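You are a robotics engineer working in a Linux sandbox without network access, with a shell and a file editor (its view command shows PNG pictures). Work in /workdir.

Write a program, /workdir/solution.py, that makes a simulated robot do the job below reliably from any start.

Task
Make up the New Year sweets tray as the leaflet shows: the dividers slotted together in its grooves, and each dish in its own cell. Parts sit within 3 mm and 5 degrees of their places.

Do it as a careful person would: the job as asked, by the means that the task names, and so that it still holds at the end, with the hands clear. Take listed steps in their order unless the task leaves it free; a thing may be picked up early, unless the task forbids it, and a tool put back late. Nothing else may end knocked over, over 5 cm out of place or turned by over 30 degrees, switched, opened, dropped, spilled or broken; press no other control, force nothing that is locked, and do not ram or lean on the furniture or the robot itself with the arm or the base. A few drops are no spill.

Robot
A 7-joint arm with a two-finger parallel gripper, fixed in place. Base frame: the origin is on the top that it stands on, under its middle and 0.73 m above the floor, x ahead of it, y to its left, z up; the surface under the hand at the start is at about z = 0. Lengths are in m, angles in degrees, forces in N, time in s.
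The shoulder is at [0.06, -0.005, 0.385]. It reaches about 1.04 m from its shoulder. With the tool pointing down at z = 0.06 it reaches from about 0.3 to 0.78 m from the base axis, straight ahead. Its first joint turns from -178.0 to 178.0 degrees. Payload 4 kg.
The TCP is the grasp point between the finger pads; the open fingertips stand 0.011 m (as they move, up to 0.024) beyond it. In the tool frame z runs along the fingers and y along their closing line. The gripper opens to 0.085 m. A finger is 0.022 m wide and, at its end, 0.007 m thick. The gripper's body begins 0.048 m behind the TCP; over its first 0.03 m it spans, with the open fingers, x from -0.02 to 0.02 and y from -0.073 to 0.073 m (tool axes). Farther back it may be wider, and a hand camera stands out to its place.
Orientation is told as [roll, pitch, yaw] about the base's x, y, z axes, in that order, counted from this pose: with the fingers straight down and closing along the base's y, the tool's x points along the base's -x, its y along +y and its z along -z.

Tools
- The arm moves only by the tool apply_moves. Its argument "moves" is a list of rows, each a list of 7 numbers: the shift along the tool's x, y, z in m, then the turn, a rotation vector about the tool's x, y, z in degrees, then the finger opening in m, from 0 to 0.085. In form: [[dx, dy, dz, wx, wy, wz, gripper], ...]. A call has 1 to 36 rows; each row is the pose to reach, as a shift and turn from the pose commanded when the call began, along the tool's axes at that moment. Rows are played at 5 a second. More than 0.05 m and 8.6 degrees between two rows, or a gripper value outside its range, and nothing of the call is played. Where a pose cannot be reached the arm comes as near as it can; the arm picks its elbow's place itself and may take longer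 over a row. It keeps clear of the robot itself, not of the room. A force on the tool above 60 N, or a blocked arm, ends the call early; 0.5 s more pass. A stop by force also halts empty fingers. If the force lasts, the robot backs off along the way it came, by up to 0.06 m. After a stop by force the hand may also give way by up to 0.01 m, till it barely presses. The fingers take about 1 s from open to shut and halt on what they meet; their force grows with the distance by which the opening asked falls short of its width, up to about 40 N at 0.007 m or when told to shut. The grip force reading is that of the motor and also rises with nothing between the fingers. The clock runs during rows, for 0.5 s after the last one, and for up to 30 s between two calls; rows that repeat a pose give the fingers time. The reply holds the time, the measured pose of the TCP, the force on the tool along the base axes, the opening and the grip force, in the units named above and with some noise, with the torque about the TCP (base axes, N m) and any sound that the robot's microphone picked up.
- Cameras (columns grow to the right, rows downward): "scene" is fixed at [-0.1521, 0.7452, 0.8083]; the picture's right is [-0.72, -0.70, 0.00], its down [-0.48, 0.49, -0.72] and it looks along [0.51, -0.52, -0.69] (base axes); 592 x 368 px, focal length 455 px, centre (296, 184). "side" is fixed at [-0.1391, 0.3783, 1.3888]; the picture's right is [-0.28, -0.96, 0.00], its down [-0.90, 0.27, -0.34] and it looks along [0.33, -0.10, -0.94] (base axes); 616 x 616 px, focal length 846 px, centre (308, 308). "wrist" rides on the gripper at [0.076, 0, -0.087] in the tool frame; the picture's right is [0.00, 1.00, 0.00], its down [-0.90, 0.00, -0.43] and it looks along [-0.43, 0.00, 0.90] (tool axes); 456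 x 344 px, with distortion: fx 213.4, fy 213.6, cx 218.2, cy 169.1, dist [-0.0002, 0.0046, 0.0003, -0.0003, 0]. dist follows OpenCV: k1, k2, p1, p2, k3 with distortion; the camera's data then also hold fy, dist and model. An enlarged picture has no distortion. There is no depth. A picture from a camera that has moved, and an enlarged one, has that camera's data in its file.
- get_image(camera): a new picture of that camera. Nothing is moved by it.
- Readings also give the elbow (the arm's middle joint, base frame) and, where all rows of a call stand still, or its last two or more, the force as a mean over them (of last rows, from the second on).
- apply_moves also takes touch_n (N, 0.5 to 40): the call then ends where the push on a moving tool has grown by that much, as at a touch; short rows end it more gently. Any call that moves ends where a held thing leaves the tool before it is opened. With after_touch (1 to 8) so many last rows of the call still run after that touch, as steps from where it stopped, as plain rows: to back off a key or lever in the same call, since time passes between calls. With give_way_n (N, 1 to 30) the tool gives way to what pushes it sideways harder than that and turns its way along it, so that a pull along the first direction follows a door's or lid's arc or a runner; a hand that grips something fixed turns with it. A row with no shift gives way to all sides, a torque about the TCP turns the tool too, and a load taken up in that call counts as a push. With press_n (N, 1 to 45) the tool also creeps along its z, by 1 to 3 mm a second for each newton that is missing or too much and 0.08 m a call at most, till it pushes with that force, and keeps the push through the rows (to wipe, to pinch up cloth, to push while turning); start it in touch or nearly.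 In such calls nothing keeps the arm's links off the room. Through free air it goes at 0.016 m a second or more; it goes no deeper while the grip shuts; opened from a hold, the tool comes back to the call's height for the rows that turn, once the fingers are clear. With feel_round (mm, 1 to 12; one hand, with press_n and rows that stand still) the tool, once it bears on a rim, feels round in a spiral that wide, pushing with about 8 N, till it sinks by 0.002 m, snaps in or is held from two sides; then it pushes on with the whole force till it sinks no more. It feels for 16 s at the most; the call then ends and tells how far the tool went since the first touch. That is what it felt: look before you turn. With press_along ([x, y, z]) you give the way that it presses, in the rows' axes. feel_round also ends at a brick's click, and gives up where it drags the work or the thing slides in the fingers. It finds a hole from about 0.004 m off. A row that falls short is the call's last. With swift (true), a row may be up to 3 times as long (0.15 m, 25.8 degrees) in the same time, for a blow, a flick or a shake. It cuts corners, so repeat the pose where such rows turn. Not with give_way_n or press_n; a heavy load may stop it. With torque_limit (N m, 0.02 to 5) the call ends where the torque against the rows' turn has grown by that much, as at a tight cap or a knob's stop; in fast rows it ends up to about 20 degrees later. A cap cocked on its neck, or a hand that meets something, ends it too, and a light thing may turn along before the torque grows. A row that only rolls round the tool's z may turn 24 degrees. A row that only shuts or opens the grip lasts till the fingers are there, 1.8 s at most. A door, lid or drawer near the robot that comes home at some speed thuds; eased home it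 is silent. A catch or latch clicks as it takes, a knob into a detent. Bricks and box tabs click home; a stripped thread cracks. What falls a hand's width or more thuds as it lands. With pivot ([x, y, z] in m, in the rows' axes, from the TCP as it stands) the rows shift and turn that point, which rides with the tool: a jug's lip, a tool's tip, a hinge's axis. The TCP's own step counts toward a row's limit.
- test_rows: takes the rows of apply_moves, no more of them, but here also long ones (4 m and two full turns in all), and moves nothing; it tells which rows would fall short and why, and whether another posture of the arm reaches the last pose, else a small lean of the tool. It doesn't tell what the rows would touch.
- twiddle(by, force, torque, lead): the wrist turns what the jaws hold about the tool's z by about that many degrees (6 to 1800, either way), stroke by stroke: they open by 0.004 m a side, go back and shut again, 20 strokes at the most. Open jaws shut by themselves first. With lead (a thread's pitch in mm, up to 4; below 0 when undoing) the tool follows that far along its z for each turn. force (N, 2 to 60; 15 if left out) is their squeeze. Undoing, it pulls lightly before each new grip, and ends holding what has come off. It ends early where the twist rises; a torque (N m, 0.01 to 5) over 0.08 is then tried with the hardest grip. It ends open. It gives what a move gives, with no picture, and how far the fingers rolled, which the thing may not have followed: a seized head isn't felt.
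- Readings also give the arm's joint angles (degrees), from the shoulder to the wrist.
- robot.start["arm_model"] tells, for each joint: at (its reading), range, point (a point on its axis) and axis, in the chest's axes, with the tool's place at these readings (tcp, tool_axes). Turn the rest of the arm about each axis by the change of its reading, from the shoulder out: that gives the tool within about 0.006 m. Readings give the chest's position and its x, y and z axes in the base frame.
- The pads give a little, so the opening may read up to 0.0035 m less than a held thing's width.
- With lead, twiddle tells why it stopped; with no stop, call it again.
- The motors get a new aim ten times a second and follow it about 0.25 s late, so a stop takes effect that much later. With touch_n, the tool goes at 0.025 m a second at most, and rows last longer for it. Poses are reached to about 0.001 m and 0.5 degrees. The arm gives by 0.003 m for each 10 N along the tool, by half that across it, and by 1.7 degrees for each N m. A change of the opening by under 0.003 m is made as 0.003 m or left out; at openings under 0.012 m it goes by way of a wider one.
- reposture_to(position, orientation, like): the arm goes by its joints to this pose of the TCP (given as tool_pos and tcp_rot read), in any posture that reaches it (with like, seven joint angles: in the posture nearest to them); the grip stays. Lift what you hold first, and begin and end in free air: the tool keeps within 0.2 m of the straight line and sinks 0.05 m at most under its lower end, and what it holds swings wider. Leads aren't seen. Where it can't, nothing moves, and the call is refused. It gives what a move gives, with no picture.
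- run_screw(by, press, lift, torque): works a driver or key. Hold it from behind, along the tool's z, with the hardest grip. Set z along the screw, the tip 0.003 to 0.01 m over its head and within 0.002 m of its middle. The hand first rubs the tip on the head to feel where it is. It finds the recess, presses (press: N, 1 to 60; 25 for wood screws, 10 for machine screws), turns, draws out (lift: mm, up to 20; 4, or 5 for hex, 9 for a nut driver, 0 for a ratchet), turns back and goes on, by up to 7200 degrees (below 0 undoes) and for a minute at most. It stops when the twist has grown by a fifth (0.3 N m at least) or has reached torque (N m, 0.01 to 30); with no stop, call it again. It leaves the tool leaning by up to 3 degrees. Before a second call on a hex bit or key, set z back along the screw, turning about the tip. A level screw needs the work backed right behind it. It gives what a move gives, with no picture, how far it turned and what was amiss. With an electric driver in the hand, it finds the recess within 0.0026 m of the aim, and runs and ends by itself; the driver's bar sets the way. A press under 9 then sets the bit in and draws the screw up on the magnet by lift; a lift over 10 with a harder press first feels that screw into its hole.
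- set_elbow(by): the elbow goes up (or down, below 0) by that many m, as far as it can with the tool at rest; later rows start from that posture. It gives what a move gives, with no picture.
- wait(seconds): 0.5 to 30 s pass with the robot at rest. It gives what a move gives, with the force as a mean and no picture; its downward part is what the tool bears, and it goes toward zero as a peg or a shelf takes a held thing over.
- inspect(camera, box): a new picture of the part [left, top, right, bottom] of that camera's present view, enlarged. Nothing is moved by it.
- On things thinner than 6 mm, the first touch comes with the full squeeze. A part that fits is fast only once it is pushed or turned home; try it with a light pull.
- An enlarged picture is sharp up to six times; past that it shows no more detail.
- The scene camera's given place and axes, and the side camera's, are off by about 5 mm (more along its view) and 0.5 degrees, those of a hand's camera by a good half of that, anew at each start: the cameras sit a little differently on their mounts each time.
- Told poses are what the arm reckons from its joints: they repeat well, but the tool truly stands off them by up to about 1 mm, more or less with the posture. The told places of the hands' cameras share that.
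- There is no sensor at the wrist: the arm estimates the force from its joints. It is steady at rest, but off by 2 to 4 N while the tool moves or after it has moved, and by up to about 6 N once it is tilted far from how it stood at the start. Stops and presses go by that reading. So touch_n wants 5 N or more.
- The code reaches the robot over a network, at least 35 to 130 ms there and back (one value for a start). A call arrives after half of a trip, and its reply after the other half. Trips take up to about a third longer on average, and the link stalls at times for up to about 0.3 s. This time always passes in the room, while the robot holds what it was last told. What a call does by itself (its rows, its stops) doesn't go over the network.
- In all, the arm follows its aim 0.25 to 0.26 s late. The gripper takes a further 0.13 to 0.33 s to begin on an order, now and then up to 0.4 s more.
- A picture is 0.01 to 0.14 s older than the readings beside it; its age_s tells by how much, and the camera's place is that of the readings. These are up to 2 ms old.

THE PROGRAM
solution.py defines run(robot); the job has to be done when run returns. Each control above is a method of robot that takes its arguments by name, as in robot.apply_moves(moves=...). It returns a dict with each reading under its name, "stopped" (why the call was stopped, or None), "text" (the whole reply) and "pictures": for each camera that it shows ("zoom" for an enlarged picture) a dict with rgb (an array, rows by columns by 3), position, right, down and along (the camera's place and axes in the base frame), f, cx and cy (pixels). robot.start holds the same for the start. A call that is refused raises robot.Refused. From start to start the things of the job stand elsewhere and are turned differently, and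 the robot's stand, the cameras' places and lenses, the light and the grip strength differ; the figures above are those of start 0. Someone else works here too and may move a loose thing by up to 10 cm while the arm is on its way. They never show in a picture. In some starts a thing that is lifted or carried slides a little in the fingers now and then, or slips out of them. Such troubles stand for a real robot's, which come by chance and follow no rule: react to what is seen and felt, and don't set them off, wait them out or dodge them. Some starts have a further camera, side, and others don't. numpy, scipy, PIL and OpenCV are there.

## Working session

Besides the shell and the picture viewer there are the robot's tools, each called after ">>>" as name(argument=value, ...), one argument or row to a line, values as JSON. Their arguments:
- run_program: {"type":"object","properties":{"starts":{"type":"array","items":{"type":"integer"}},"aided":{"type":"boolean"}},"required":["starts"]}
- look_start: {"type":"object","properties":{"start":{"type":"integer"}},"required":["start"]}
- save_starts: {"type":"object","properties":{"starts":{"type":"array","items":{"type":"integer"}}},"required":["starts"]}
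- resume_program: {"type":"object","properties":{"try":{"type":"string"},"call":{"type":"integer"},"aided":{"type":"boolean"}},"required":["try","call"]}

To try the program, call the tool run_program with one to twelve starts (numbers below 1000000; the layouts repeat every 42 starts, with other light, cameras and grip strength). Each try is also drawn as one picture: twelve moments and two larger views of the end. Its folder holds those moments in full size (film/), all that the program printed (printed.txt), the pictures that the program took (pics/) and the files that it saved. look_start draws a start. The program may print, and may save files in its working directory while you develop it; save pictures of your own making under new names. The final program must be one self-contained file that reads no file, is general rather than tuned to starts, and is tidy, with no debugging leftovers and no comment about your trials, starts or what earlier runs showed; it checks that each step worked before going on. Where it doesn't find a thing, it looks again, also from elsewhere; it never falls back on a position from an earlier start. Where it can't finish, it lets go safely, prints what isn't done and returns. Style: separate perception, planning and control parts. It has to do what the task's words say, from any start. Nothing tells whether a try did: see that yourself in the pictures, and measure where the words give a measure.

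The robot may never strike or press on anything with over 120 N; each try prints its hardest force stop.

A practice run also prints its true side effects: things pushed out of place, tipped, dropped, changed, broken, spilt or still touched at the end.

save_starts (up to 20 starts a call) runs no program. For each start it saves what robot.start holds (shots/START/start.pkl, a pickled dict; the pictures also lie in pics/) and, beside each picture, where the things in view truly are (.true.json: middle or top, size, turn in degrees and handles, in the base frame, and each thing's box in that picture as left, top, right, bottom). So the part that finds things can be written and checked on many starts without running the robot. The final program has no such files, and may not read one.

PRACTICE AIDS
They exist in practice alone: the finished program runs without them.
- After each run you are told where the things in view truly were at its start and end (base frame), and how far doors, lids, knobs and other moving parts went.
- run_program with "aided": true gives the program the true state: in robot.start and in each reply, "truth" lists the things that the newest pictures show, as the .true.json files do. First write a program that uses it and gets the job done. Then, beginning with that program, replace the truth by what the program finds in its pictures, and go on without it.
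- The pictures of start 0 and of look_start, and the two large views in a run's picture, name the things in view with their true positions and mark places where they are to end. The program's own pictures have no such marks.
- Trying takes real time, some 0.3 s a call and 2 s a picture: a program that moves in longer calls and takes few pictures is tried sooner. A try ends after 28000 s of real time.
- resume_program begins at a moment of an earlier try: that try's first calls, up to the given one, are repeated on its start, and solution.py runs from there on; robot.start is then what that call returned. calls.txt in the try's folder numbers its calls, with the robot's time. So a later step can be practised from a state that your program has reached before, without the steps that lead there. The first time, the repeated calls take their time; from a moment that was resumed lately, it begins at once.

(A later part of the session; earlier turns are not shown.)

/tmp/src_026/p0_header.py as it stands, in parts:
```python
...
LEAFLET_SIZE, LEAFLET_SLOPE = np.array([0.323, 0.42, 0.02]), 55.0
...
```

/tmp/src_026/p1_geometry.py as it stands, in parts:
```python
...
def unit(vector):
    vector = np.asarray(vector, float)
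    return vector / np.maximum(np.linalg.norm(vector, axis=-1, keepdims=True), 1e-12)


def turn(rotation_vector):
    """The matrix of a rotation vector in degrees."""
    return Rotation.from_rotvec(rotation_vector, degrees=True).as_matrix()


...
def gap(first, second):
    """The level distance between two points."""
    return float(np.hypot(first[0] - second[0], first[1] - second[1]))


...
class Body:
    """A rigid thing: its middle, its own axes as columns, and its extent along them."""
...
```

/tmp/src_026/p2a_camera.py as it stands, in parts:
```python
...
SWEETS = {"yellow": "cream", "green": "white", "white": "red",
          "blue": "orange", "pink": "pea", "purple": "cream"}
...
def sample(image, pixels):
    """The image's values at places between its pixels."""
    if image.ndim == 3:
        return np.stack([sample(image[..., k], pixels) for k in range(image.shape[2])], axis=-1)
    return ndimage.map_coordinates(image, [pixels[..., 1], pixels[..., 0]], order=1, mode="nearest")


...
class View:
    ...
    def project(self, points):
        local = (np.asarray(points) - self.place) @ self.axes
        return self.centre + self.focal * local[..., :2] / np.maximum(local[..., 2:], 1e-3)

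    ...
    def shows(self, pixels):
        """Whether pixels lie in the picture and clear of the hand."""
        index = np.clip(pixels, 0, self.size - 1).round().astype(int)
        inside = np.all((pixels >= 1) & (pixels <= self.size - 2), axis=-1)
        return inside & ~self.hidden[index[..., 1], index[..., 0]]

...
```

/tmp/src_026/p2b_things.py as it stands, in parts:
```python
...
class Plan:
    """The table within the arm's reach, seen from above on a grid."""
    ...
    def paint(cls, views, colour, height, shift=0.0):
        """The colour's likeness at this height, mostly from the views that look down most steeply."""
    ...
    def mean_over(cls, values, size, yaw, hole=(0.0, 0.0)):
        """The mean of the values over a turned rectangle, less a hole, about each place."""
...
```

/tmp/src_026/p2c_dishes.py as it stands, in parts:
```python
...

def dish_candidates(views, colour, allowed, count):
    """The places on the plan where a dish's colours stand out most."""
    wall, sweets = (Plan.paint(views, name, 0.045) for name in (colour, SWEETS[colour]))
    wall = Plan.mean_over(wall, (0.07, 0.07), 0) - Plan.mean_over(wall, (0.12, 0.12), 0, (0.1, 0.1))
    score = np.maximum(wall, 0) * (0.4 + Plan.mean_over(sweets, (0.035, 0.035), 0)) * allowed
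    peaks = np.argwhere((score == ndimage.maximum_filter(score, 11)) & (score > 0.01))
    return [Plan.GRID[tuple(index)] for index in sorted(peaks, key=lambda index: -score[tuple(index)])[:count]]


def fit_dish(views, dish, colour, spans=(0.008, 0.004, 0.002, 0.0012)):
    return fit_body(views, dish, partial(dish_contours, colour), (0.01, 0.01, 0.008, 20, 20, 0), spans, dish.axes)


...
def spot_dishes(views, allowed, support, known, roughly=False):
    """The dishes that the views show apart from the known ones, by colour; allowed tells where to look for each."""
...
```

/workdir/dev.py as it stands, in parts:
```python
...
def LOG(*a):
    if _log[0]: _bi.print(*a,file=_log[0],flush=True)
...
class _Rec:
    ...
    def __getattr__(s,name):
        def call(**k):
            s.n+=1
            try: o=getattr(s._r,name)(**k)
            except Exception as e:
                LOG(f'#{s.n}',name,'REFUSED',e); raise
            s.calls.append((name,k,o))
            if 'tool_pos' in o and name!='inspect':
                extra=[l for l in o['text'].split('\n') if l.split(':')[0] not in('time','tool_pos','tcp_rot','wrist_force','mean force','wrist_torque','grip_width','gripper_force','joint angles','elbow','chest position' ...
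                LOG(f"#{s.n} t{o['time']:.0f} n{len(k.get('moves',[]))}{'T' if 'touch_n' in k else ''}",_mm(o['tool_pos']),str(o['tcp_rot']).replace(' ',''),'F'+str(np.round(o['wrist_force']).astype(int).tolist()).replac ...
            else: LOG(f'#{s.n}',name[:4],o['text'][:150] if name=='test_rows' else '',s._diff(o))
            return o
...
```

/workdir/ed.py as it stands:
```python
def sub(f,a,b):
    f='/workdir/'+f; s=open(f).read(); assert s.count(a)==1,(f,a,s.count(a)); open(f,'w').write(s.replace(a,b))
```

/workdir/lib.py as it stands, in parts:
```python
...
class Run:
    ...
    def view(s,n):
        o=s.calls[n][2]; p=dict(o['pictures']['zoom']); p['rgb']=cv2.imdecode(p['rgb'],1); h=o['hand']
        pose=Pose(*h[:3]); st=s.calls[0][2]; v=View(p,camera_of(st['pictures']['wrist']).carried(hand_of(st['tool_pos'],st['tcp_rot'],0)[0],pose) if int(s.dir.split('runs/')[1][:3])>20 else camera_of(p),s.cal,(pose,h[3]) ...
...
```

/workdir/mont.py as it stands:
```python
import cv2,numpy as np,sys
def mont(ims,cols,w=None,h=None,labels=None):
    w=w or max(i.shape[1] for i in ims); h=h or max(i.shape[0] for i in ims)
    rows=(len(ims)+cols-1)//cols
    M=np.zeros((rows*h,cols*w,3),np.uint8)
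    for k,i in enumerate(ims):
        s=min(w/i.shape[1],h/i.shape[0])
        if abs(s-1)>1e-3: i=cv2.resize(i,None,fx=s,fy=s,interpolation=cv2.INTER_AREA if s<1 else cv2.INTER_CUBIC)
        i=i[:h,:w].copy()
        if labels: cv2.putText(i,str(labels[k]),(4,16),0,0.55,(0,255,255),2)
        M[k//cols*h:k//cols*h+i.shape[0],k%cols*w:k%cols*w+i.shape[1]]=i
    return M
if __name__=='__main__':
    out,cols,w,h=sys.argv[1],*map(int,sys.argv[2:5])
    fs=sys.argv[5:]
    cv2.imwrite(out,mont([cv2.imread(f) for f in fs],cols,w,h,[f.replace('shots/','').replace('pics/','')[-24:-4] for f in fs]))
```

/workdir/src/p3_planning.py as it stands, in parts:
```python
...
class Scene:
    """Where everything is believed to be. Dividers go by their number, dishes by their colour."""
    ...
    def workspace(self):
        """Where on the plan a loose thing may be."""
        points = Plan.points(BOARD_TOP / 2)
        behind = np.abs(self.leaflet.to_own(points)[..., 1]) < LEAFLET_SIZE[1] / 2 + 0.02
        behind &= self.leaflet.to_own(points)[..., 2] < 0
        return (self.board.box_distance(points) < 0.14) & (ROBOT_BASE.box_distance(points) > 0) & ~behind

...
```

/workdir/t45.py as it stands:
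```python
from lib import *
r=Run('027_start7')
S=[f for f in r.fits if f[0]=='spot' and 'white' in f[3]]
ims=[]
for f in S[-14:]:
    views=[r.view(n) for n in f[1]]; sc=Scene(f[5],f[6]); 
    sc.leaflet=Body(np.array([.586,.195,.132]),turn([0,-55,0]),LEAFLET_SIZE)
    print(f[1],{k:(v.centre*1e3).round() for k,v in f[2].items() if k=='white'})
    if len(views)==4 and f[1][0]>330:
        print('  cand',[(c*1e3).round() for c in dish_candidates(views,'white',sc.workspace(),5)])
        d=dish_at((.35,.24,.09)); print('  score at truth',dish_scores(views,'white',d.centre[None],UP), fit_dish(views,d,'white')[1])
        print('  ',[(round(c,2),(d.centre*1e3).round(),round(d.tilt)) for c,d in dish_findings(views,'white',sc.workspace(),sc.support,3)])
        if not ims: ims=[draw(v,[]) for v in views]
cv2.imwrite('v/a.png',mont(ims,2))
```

View /workdir/v/a.png

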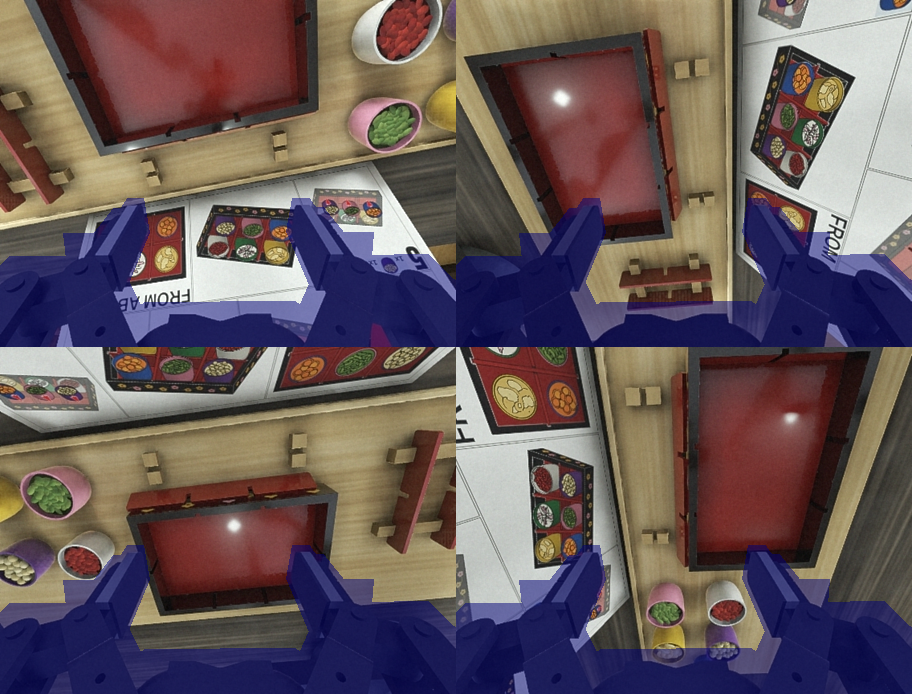

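```bash
cd /workdir && python3 - <<'E'
from ed import sub
sub('dev.py',"LOG(f'#{s.n}',name,'REFUSED',e); raise","LOG(f'#{s.n}',name,'REFUSED',e); s.calls.append((name,k,{})); raise")
sub('t45.py',"S=[f for","r.calls[266:266]=[('x',{},{})]*2\nS=[f for")
E
python3 t45.py
```

```text
[327, 329, 331, 333] {'white': array([ 130., -284.,   69.])}
[336, 340] {}
[345, 349] {}
[351, 353, 355, 357] {'white': array([353., 191.,  92.])}
  cand [array([328., 224.]), array([ 40., 684.]), array([328., 172.]), array([ 44., 392.]), array([268., 108.])]
  score at truth [0.5] 0.7971014492753623
   [(np.float64(0.05), array([348., 219.,  50.]), 17), (np.float64(0.18), array([352., 204.,  75.]), 77), (np.float64(0.21), array([354., 196.,  83.]), 74), (np.float64(0.19), array([ 64., 701.,  55.]), 139), (np.float64(0.08), array([ 35., 715.,  24.]), 133), (np.float64(0.0), array([308., 152.,  46.]), 0), (np.float64(0.22), array([353., 191.,  92.]), 177), (np.float64(0.3), array([352., 191.,  81.]), 126)]
[360, 364] {}
[368, 372] {}
[374, 376, 378, 380] {'white': array([  3., 257.,  66.])}
  cand [array([324., 208.]), array([364., 216.]), array([ 32., 280.]), array([ 48., 532.]), array([ 48., 700.])]
  score at truth [0.55] 0.8888888888888888
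   [(np.float64(0.07), array([344., 229.,  47.]), 16), (np.float64(0.08), array([337., 207.,  52.]), 148), (np.float64(0.07), array([347., 200.,  53.]), 61), (np.float64(0.03), array([345., 234.,  43.]), 2), (np.float64(0.07), array([361., 196.,  74.]), 133), (np.float64(0.1), array([355., 197.,  75.]), 73), (np.float64(0.22), array([  3., 257.,  66.]), 132), (np.float64(0.11), array([ 11., 258.,  54.]), 41)]
[383, 387] {}
[392, 395] {}
[397, 399, 401, 403] {'white': array([ 107., -305.,   34.])}
  cand [array([356., 212.]), array([ 124., -300.]), array([ 32., 340.]), array([ 40., 684.]), array([ 40., 564.])]
  score at truth [0.58] 0.9172413793103448
   [(np.float64(0.12), array([346., 189.,  44.]), 6), (np.float64(0.17), array([346., 194.,  48.]), 98), (np.float64(0.11), array([352., 193.,  59.]), 91), (np.float64(0.21), array([ 107., -305.,   34.]), 17), (np.float64(0.18), array([ 110., -299.,   47.]), 142), (np.float64(0.2), array([ 142., -268.,   86.]), 123), (np.float64(0.08), array([ 16., 348.,  25.]), 29), (np.float64(0.11), array([ 38., 324.,  75.]), 115), (np.float64(0.04), array([ 26., 319.,  63.]), 119)]
[406, 410] {}
[414, 418] {}
[420, 422, 424, 426] {'white': array([352., 191.,  82.])}
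  cand [array([328., 224.]), array([ 40., 684.]), array([328., 172.]), array([ 40., 472.]), array([ 40., 396.])]
  score at truth [0.47] 0.7664233576642335
   [(np.float64(0.1), array([327., 225.,  45.]), 6), (np.float64(0.13), array([352., 199.,  80.]), 68), (np.float64(0.16), array([352., 203.,  76.]), 77), (np.float64(0.1), array([ 68., 693.,  58.]), 98), (np.float64(0.19), array([ 63., 698.,  53.]), 145), (np.float64(0.0), array([308., 152.,  46.]), 0), (np.float64(0.29), array([352., 191.,  82.]), 127), (np.float64(0.12), array([350., 190.,  80.]), 31)]
[429, 433] {}
```

View /workdir/v/a.png

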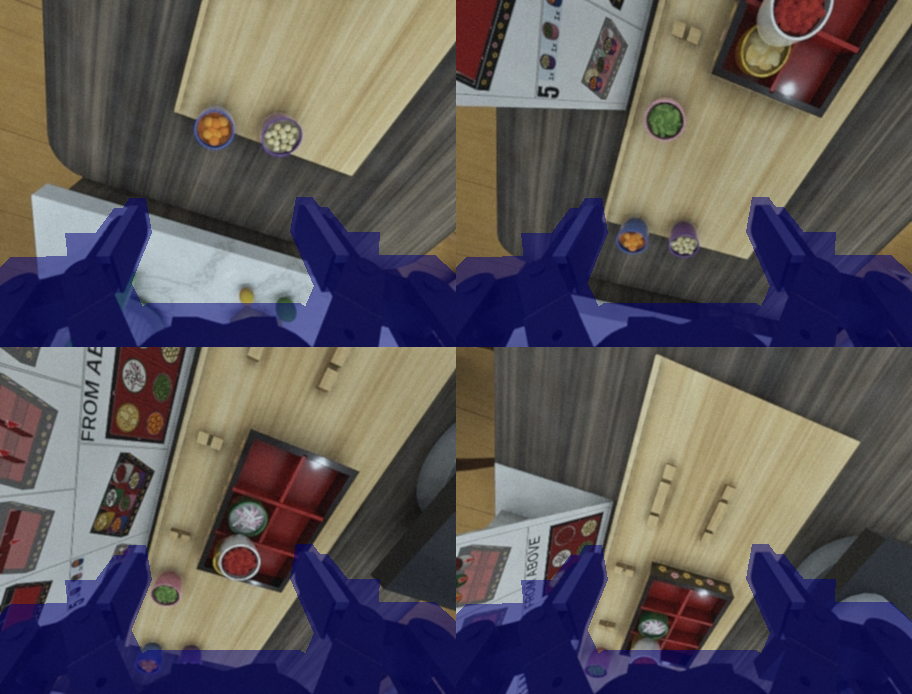

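```bash
cd /workdir && python3 - <<'E'
from ed import sub
sub('src/p2c_dishes.py','''def dish_candidates(views, colour, allowed, count):
    """The places on the plan where a dish's colours stand out most."""
    wall, sweets = (Plan.paint(views, name, 0.045) for name in (colour, SWEETS[colour]))
    wall = Plan.mean_over(wall, (0.07, 0.07), 0) - Plan.mean_over(wall, (0.12, 0.12), 0, (0.1, 0.1))
    score = np.maximum(wall, 0) * (0.4 + Plan.mean_over(sweets, (0.035, 0.035), 0)) * allowed
    peaks = np.argwhere((score == ndimage.maximum_filter(score, 11)) & (score > 0.01))
    return [Plan.GRID[tuple(index)] for index in sorted(peaks, key=lambda index: -score[tuple(index)])[:count]]
''','''def dish_candidates(views, colour, allowed, count):
    """The places on the plan where a dish's colours stand out most, at its usual height and on top of others."""
    places = []
    for height in (0.045, 0.1):
        wall, sweets = (Plan.paint(views, name, height) for name in (colour, SWEETS[colour]))
        wall = Plan.mean_over(wall, (0.07, 0.07), 0) - Plan.mean_over(wall, (0.12, 0.12), 0, (0.1, 0.1))
        score = np.maximum(wall, 0) * (0.4 + Plan.mean_over(sweets, (0.035, 0.035), 0)) * allowed
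        peaks = np.argwhere((score == ndimage.maximum_filter(score, 11)) & (score > 0.01))
        best = [Plan.GRID[tuple(index)] for index in sorted(peaks, key=lambda index: -score[tuple(index)])[:count]]
        places += [place for place in best if all(gap(place, other) > 0.012 for other in places)]
    return places
''')
E
python3 t45.py | cut -c1-420 | grep -A3 white | grep -v '{}' | sed 's/np.float64//g; s/array//g'
```

```text
[327, 329, 331, 333] {'white': ([ 130., -284.,   69.])}
[351, 353, 355, 357] {'white': ([353., 191.,  92.])}
  cand [([328., 224.]), ([ 40., 684.]), ([328., 172.]), ([ 44., 392.]), ([268., 108.]), ([348., 236.]), ([100., 648.]), ([340., 192.]), ([568., -36.]), ([380., 192.])]
  score at truth [0.5] 0.7971014492753623
   [((0.05), ([348., 219.,  50.]), 17), ((0.18), ([352., 204.,  75.]), 77), ((0.21), ([354., 196.,  83.]), 74), ((0.19), ([ 64., 701.,  55.]), 139), ((0.08), ([ 35., 715.,  24.]), 133), ((0.0), ([308., 152.,  46.]), 0), ((0.22), ([353., 191.,  92.]), 177), ((0.3), ([352., 191.,  81.]), 126), (np.flo
--
[374, 376, 378, 380] {'white': ([  3., 257.,  66.])}
  cand [([324., 208.]), ([364., 216.]), ([ 32., 280.]), ([ 48., 532.]), ([ 48., 700.]), ([348., 224.]), ([104., 688.]), ([ 96., 316.]), ([ 120., -220.]), ([100., 384.])]
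  score at truth [0.55] 0.8888888888888888
   [((0.07), ([344., 229.,  47.]), 16), ((0.08), ([337., 207.,  52.]), 148), ((0.07), ([347., 200.,  53.]), 61), ((0.03), ([345., 234.,  43.]), 2), ((0.07), ([361., 196.,  74.]), 133), ((0.1), ([355., 197.,  75.]), 73), ((0.22), ([  3., 257.,  66.]), 132), ((0.11), ([ 11., 258.,  54.]), 41), (np.flo
--
[397, 399, 401, 403] {'white': ([ 107., -305.,   34.])}
  cand [([356., 212.]), ([ 124., -300.]), ([ 32., 340.]), ([ 40., 684.]), ([ 40., 564.]), ([352., 224.]), ([ 68., 372.]), ([ 168., -248.]), ([ 72., 592.]), ([332., 176.])]
  score at truth [0.58] 0.9172413793103448
   [((0.12), ([346., 189.,  44.]), 6), ((0.17), ([346., 194.,  48.]), 98), ((0.11), ([352., 193.,  59.]), 91), ((0.21), ([ 107., -305.,   34.]), 17), ((0.18), ([ 110., -299.,   47.]), 142), ((0.2), ([ 142., -268.,   86.]), 123), ((0.08), ([ 16., 348.,  25.]), 29), ((0.11), ([ 38., 324.,  75.]), 115)
--
[420, 422, 424, 426] {'white': ([352., 191.,  82.])}
  cand [([328., 224.]), ([ 40., 684.]), ([328., 172.]), ([ 40., 472.]), ([ 40., 396.]), ([348., 236.]), ([100., 648.]), ([340., 192.]), ([568., -36.]), ([380., 192.])]
  score at truth [0.47] 0.7664233576642335
   [((0.1), ([327., 225.,  45.]), 6), ((0.13), ([352., 199.,  80.]), 68), ((0.16), ([352., 203.,  76.]), 77), ((0.1), ([ 68., 693.,  58.]), 98), ((0.19), ([ 63., 698.,  53.]), 145), ((0.0), ([308., 152.,  46.]), 0), ((0.29), ([352., 191.,  82.]), 127), ((0.12), ([350., 190.,  80.]), 31), (
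```

```bash
cd /workdir && cat > t45.py <<'E'
from lib import *
r=Run('027_start7')
r.calls[266:266]=[('x',{},{})]*2
for f in [f for f in r.fits if f[0]=='spot' and 'white' in f[3] and len(f[1])==4]:
    views=[r.view(n) for n in f[1]]; sc=Scene(f[5],f[6]); t0=time.time()
    sc.leaflet=Body(np.array([.586,.195,.132]),turn([0,-55,0]),LEAFLET_SIZE)
    res=spot_dishes(views,dict.fromkeys(f[3],sc.workspace()),sc.support,f[4],True)
    print(f[1],'%.0fs'%(time.time()-t0),{k:((v.centre*1e3).round().tolist(),round(v.tilt)) for k,v in res.items()})
E
python3 t45.py
```

```text
[26, 28, 30, 32] 19s {'green': ([438.0, -165.0, 32.0], 13), 'yellow': ([422.0, 462.0, 34.0], 0), 'purple': ([325.0, 596.0, 35.0], 11), 'pink': ([430.0, 387.0, 41.0], 11), 'blue': ([417.0, 620.0, 34.0], 10), 'white': ([321.0, 405.0, 38.0], 18)}
[327, 329, 331, 333] 14s {'purple': ([327.0, 591.0, 33.0], 11), 'pink': ([430.0, 391.0, 43.0], 6), 'blue': ([422.0, 614.0, 20.0], 7), 'white': ([130.0, -284.0, 69.0], 45)}
[351, 353, 355, 357] 15s {'white': ([351.0, 239.0, 93.0], 8), 'blue': ([419.0, 620.0, 34.0], 0), 'purple': ([325.0, 598.0, 34.0], 0), 'pink': ([429.0, 391.0, 34.0], 0)}
[374, 376, 378, 380] 13s {'white': ([350.0, 240.0, 93.0], 9), 'blue': ([417.0, 620.0, 34.0], 10), 'purple': ([325.0, 596.0, 35.0], 12), 'pink': ([430.0, 388.0, 34.0], 0)}
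[397, 399, 401, 403] 12s {'white': ([350.0, 240.0, 94.0], 11), 'purple': ([326.0, 590.0, 31.0], 10), 'pink': ([430.0, 391.0, 43.0], 5), 'blue': ([422.0, 614.0, 20.0], 7)}
[420, 422, 424, 426] 16s {'white': ([350.0, 239.0, 93.0], 7), 'blue': ([419.0, 621.0, 34.0], 0), 'purple': ([326.0, 597.0, 34.0], 0), 'pink': ([429.0, 391.0, 34.0], 0)}
```

```bash
cd /workdir && ls runs/027_start6/film | tail -4; python3 - <<'E'
import cv2,glob,numpy as np
from mont import mont
ims=[]
for s in (6,0):
    f=sorted(glob.glob(f'runs/027_start{s}/film/*'))
    im=cv2.imread(f'runs/027_start{s}/film.png'); ims.append(im[600:,:])
cv2.imwrite('v/a.png',np.vstack(ims))
E
```

```text
08_599s.png
09_824s.png
10_917s.png
11_1027s.png
```

View /workdir/v/a.png

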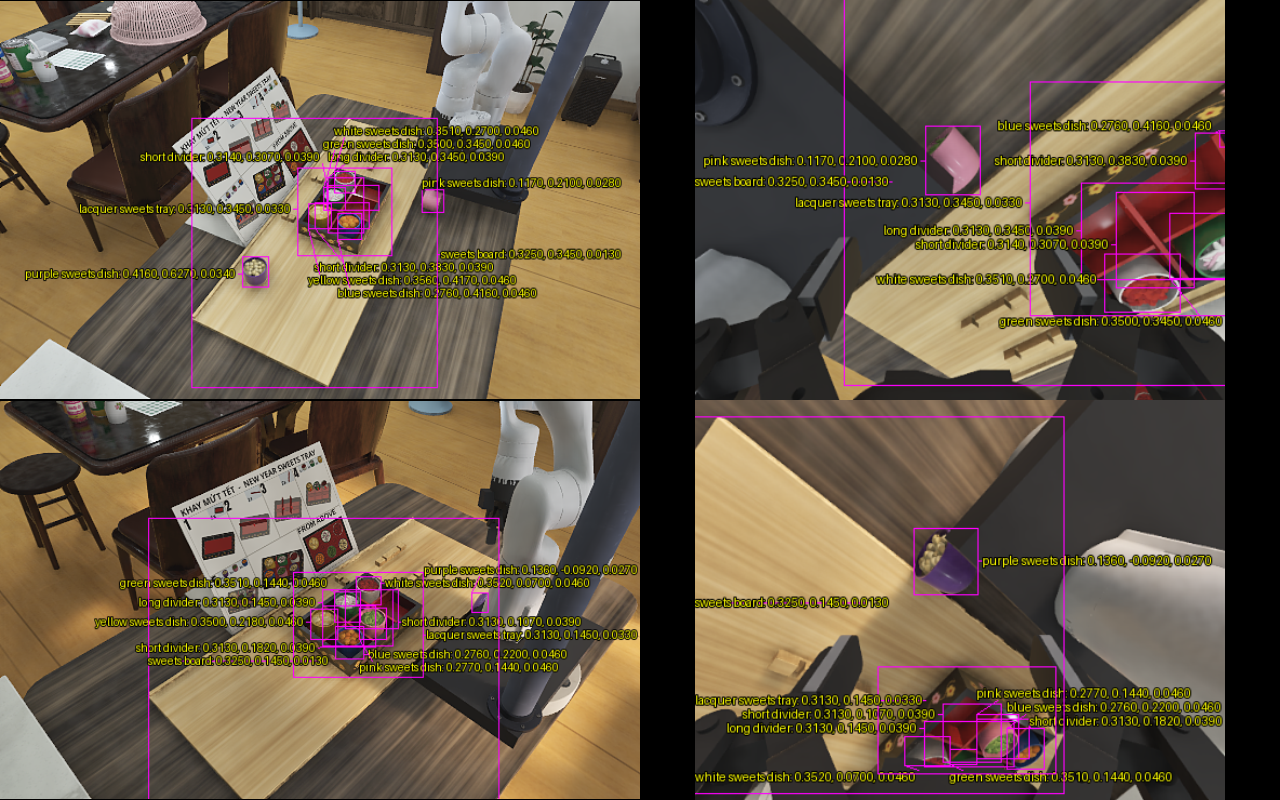

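```bash
cd /workdir && cat > t46.py <<'E'
from lib import *
ims=[]
for name in ('027_start6','027_start0','027_start7','027_start2'):
  r=Run(name)
  if name.endswith('7'): r.calls[266:266]=[('x',{},{})]*2
  vs=[r.view(n) for n,(nm,k,o) in enumerate(r.calls) if nm=='inspect' and k['box'][2]-k['box'][0]>440 and o['hand'][0][0]<.36 and o['hand'][0][1]<.35]
  for h in (.03,):
    g=np.stack(np.meshgrid(np.arange(.25,-.15,-.00125),np.arange(.35,-.2,-.00125),indexing='ij'),-1); P=np.dstack([g,np.full(g.shape[:2],h)])
    best=np.zeros(g.shape[:2]); im=np.zeros(g.shape[:2]+(3,))
    for v in vs:
        px=v.project(P); w=v.shows(px)*unit(v.place-P)[...,2]*(((P-v.place)@v.axes[:,2])>.02); m=w>best; best[m]=w[m]; im[m]=sample(v.rgb,px)[m]
    im=np.ascontiguousarray((255*(im/255)**.6)[...,::-1].astype(np.uint8))
    for x in (0,.1): cv2.line(im,(0,int((.25-x)/.00125)),(440,int((.25-x)/.00125)),(0,255,255),1)
    for y in (-.1,0,.1,.2): cv2.line(im,(int((.35-y)/.00125),0),(int((.35-y)/.00125),320),(0,255,255),1)
    ims.append(im)
cv2.imwrite('v/a.png',mont(ims,2))
E
python3 t46.py
```

```text
(no output)
```

View /workdir/v/a.png

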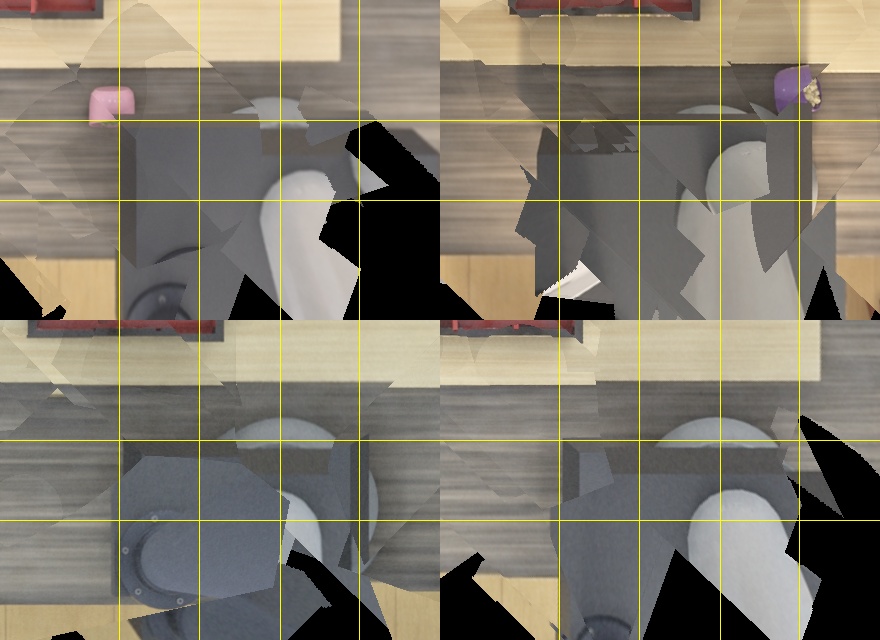

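```bash
cd /workdir && ls && cat build.sh && wc -l src/*.py
```

```text
__pycache__
base.py
build.sh
dev.py
dumptruth.py
e1.py
e2.py
e3.py
e4.py
e5.py
e6.py
ed.py
ev.py
ev2.py
ev3.py
jt.py
lf.sh
lg.sh
lh.sh
lib.py
mont.py
pics
probe.py
runs
shots
sm.sh
solution.py
src
start0
t1.py
t10.py
t11.py
t12.py
t13.py
t14.py
t15.py
t16.py
t17.py
t18.py
t19.py
t2.py
t20.py
t21.py
t22.py
t23.py
t24.py
t25.py
t26.py
t27.py
t28.py
t29.py
t3.py
t30.py
t31.py
t32.py
t33.py
t34.py
t35.py
t36.py
t37.py
t38.py
t39.py
t4.py
t40.py
t41.py
t42.py
t43.py
t44.py
t45.py
t46.py
t5.py
t6.py
t7.py
t8.py
t9.py
t9b.py
tr.py
v
x_drop.py
x_slip.py
#!/bin/sh
cd /workdir
if [ "$1" = final ]; then cat src/p*.py > solution.py; else cat src/p*.py dev.py > solution.py; fi
python3 -m py_compile solution.py && wc -l solution.py
    42 src/p0_header.py
   204 src/p1_geometry.py
   266 src/p2a_camera.py
   213 src/p2b_things.py
   127 src/p2c_dishes.py
   138 src/p2d_fallen.py
   450 src/p3_planning.py
   209 src/p4_control.py
   431 src/p5_job.py
  2080 total
```

```bash
cd /workdir && cat src/p0*.py src/p1*.py
```

```text
"""Makes up the New Year sweets tray as its leaflet shows."""

import itertools
from contextlib import suppress
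from dataclasses import dataclass, field
from functools import lru_cache, partial

import cv2
import numpy as np
from scipy import ndimage
from scipy.optimize import least_squares, linear_sum_assignment
from scipy.spatial.transform import Rotation

# The robot (m, degrees).
SHOULDER = np.array([0.06, 0.0, 0.385])
UPPER_ARM, FOREARM, TOOL_LENGTH = 0.421, 0.314, 0.31
MID_TWIST = -178.0  # the tool's yaw, counted from the arm's bearing, with the last joint centred
FULL_OPENING = 0.085
NEAREST_WRIST, FARTHEST_WRIST = 0.252, 0.715  # from the shoulder
CAMERA_PLACE = np.array([0.076, 0.0, -0.087])

TOLERANCE = 0.0022  # how far off its place a part may be measured

# The kit (m). Heights count from the table.
BOARD_SIZE = np.array([0.32, 0.86])
BOARD_TOP, BOARD_LIP = 0.012, 0.021
TRAY_SIZE = np.array([0.165, 0.24])
TRAY_WALL, TRAY_FLOOR, TRAY_RIM = 0.010, 0.024, 0.054
CELL_PITCH = 0.075
CELLS = CELL_PITCH * np.array([(x, y, 0) for x in (0.5, -0.5) for y in (1, 0, -1)])  # far row first, from the left
LONG, SHORT = 0.227, 0.152
DIVIDER_LENGTHS = (LONG, SHORT, SHORT)
DIVIDER_THICKNESS, DIVIDER_HEIGHT, DIVIDER_CHAMFER = 0.005, 0.030, 0.0015
RACK_FLOOR, RACK_HEIGHT = 0.004, 0.014
RACK_BLOCKS = {LONG: (0.082, 0.016, 0.036), SHORT: (0.05, 0.016, 0.06)}  # from the middle, along, across
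DISH_RADIUS, DISH_HEIGHT, DISH_WALL = 0.028, 0.044, 0.002
DISH_PROFILE = ((0.028, 0.022), (0.0273, -0.014), (0.022, -0.022))  # radius at height over the middle
LEAFLET_SIZE, LEAFLET_SLOPE = np.array([0.323, 0.42, 0.02]), 55.0
PANEL_SIZE = np.array([0.094, 0.139])  # the leaflet's drawing of the tray from above
PANEL_PLACE = np.array([-0.093, -0.126, 0.01])  # from the leaflet's middle: up its slope, to the left, to its face


# ----------------------------------------------------------------------------
# Geometry
# ----------------------------------------------------------------------------

UP = np.array([0.0, 0.0, 1.0])
TOOL_DOWN = np.diag([-1.0, 1.0, -1.0])


def unit(vector):
    vector = np.asarray(vector, float)
    return vector / np.maximum(np.linalg.norm(vector, axis=-1, keepdims=True), 1e-12)


def turn(rotation_vector):
    """The matrix of a rotation vector in degrees."""
    return Rotation.from_rotvec(rotation_vector, degrees=True).as_matrix()


def angle_between(start, end):
    return float(np.degrees(np.arctan2(np.linalg.norm(np.cross(start, end)), np.dot(start, end))))


def turn_between(start, end):
    """The shortest rotation vector, in degrees, that takes one direction to another."""
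    axis = np.cross(start, end)
    if np.linalg.norm(axis) < 1e-9:
        axis = np.cross(start, np.eye(3)[np.abs(start).argmin()])
    return unit(axis) * angle_between(start, end)


def heading(degrees):
    """The level direction at this angle from the base's x axis."""
    return np.array([np.cos(np.radians(degrees)), np.sin(np.radians(degrees)), 0.0])


def bearing(vector):
    """The angle of a vector about the vertical, in degrees."""
    return float(np.degrees(np.arctan2(vector[1], vector[0])))


def wrapped(angle, about=0.0, period=360.0):
    """The equivalent of an angle that lies nearest to another."""
    return about + (angle - about + period / 2) % period - period / 2


def level(point, height):
    return np.array([point[0], point[1], height])


def gap(first, second):
    """The level distance between two points."""
    return float(np.hypot(first[0] - second[0], first[1] - second[1]))


class Pose:
    """A pose of the tool: the TCP's place, a yaw that counts whole turns, and a lean."""

    def __init__(self, place, yaw, lean=(0.0, 0.0, 0.0)):
        self.place = np.array(place, float)
        self.yaw = float(yaw)
        self.lean = np.array(lean, float)
        self.axes = turn(self.lean) @ turn(UP * self.yaw) @ TOOL_DOWN

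    @classmethod
    def from_axes(cls, place, axes, twist=0.0):
        """The pose with these axes that winds the wrist nearest to the given twist."""
        lean = turn_between(-UP, axes[:, 2])
        pose = cls(place, bearing((turn(-lean) @ axes @ TOOL_DOWN)[:, 0]), lean)
        return cls(place, pose.yaw - pose.twist + wrapped(pose.twist, twist), lean)

    @property
    def tilt(self):
        return float(np.linalg.norm(self.lean))

    @property
    def reach(self):
        """The way from the shoulder to the wrist."""
        return self.place - TOOL_LENGTH * self.axes[:, 2] - SHOULDER

    @property
    def twist(self):
        """About how far the wrist's joints are wound from their middle."""
        return self.yaw - bearing(self.reach) - MID_TWIST

    def at(self, place):
        return Pose(place, self.yaw, self.lean)

    def shifted(self, shift):
        return self.at(self.place + shift)

    def backed(self, distance):
        return self.shifted(-distance * self.axes[:, 2])

    def at_height(self, height):
        return self.at(level(self.place, height))

    def toward(self, other, share):
        return Pose(self.place + share * (other.place - self.place),
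                    self.yaw + share * (other.yaw - self.yaw),
                    self.lean + share * (other.lean - self.lean))

    def swing_to(self, other):
        """A bound on the angle that the tool turns through on the way to another pose."""
        return abs(other.yaw - self.yaw) + float(np.linalg.norm(other.lean - self.lean))

    def to_base(self, points):
        return self.place + np.asarray(points) @ self.axes.T

    def to_own(self, points):
        return (np.asarray(points) - self.place) @ self.axes


def fingertip(opening):
    """How far the fingertips stand beyond the TCP; they swing forward on a link as they shut."""
    return 0.011 + np.sqrt(0.0572 ** 2 - (opening / 2 - 0.0053) ** 2) - 0.0434


@dataclass
class Body:
    """A rigid thing: its middle, its own axes as columns, and its extent along them."""
    centre: np.ndarray
    axes: np.ndarray
    size: np.ndarray

    @classmethod
    def standing(cls, centre, yaw, size):
        return cls(np.array(centre, float), turn(UP * yaw), np.array(size, float))

    @property
    def yaw(self):
        return bearing(self.axes[:, 0])

    @property
    def up(self):
        return self.axes[:, 2]

    @property
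    def tilt(self):
        return angle_between(self.up, UP)

    @property
    def roll(self):
        """How far the body is turned about its own x axis from standing."""
        return float(np.degrees(np.arctan2(self.axes[2, 1], self.axes[2, 2])))

    def to_base(self, points):
        return self.centre + np.asarray(points) @ self.axes.T

    def to_own(self, points):
        return (np.asarray(points) - self.centre) @ self.axes

    def corners(self, margin=0.0):
        return self.to_base(np.array(list(itertools.product((-1, 1), repeat=3))) * (self.size / 2 + margin))

    def moved(self, shift, rotation=np.eye(3)):
        """The body shifted, and turned about its middle, along the base's axes."""
        return Body(self.centre + shift, rotation @ self.axes, self.size)

    def rolled(self, angle, height=0.0):
        """The body turned about a line along its x axis, at this height over its middle."""
        axes = self.axes @ turn((angle, 0, 0))
        return Body(self.centre + height * (self.up - axes[:, 2]), axes, self.size)

    def carried(self, start, end):
        """Where the body goes when the tool or the body that bears it moves from one pose to another."""
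        return Body(end.to_base(start.to_own(self.centre)), end.axes @ start.axes.T @ self.axes, self.size)

    def box_distance(self, points):
        beyond = np.abs(self.to_own(points)) - self.size / 2
        return np.linalg.norm(np.maximum(beyond, 0), axis=-1) + np.minimum(beyond.max(axis=-1), 0)

    def cylinder_distance(self, points):
        own = self.to_own(points)
        beyond = np.stack([np.hypot(own[..., 0], own[..., 1]), np.abs(own[..., 2])], axis=-1) - self.size[1:] / 2
        return np.linalg.norm(np.maximum(beyond, 0), axis=-1) + np.minimum(beyond.max(axis=-1), 0)


def dish_at(centre, up=UP):
    """A dish with its mouth facing along up."""
    return Body(np.array(centre, float), turn(turn_between(UP, unit(up))),
                np.array([2 * DISH_RADIUS, 2 * DISH_RADIUS, DISH_HEIGHT]))


def circle(radius, height, count=48):
    angles = np.arange(count) * 2 * np.pi / count
    return np.stack([radius * np.cos(angles), radius * np.sin(angles), np.full(count, height)], axis=1)


def hand_parts(opening):
    """The gripper as tapered blocks in the tool frame, each an array of 2 x 2 x 2 corners."""
    half, tip = opening / 2, fingertip(opening)

    def block(half_width, front, back):
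        return np.array([[[(x, y, z) for x in (-half_width, half_width)] for y in (inner, outer)]
                         for inner, outer, z in (front, back)])

    finger = [block(0.011, (half, half + 0.007, tip), (half, half + 0.007, tip - 0.038)),
              block(0.008, (half, half + 0.0135, tip - 0.005), (half, half + 0.0145, tip - 0.040)),
              block(0.0195, (half, half + 0.016, tip - 0.037), (0.004, 0.024, -0.075)),
              block(0.014, (half + 0.01, half + 0.034, tip - 0.043), (0.02, 0.073, -0.075))]
    palm = block(0.018, (-0.02, 0.02, -0.052), (-0.045, 0.045, -0.078))
    return finger + [part * [1, -1, 1] for part in finger] + [palm]
```

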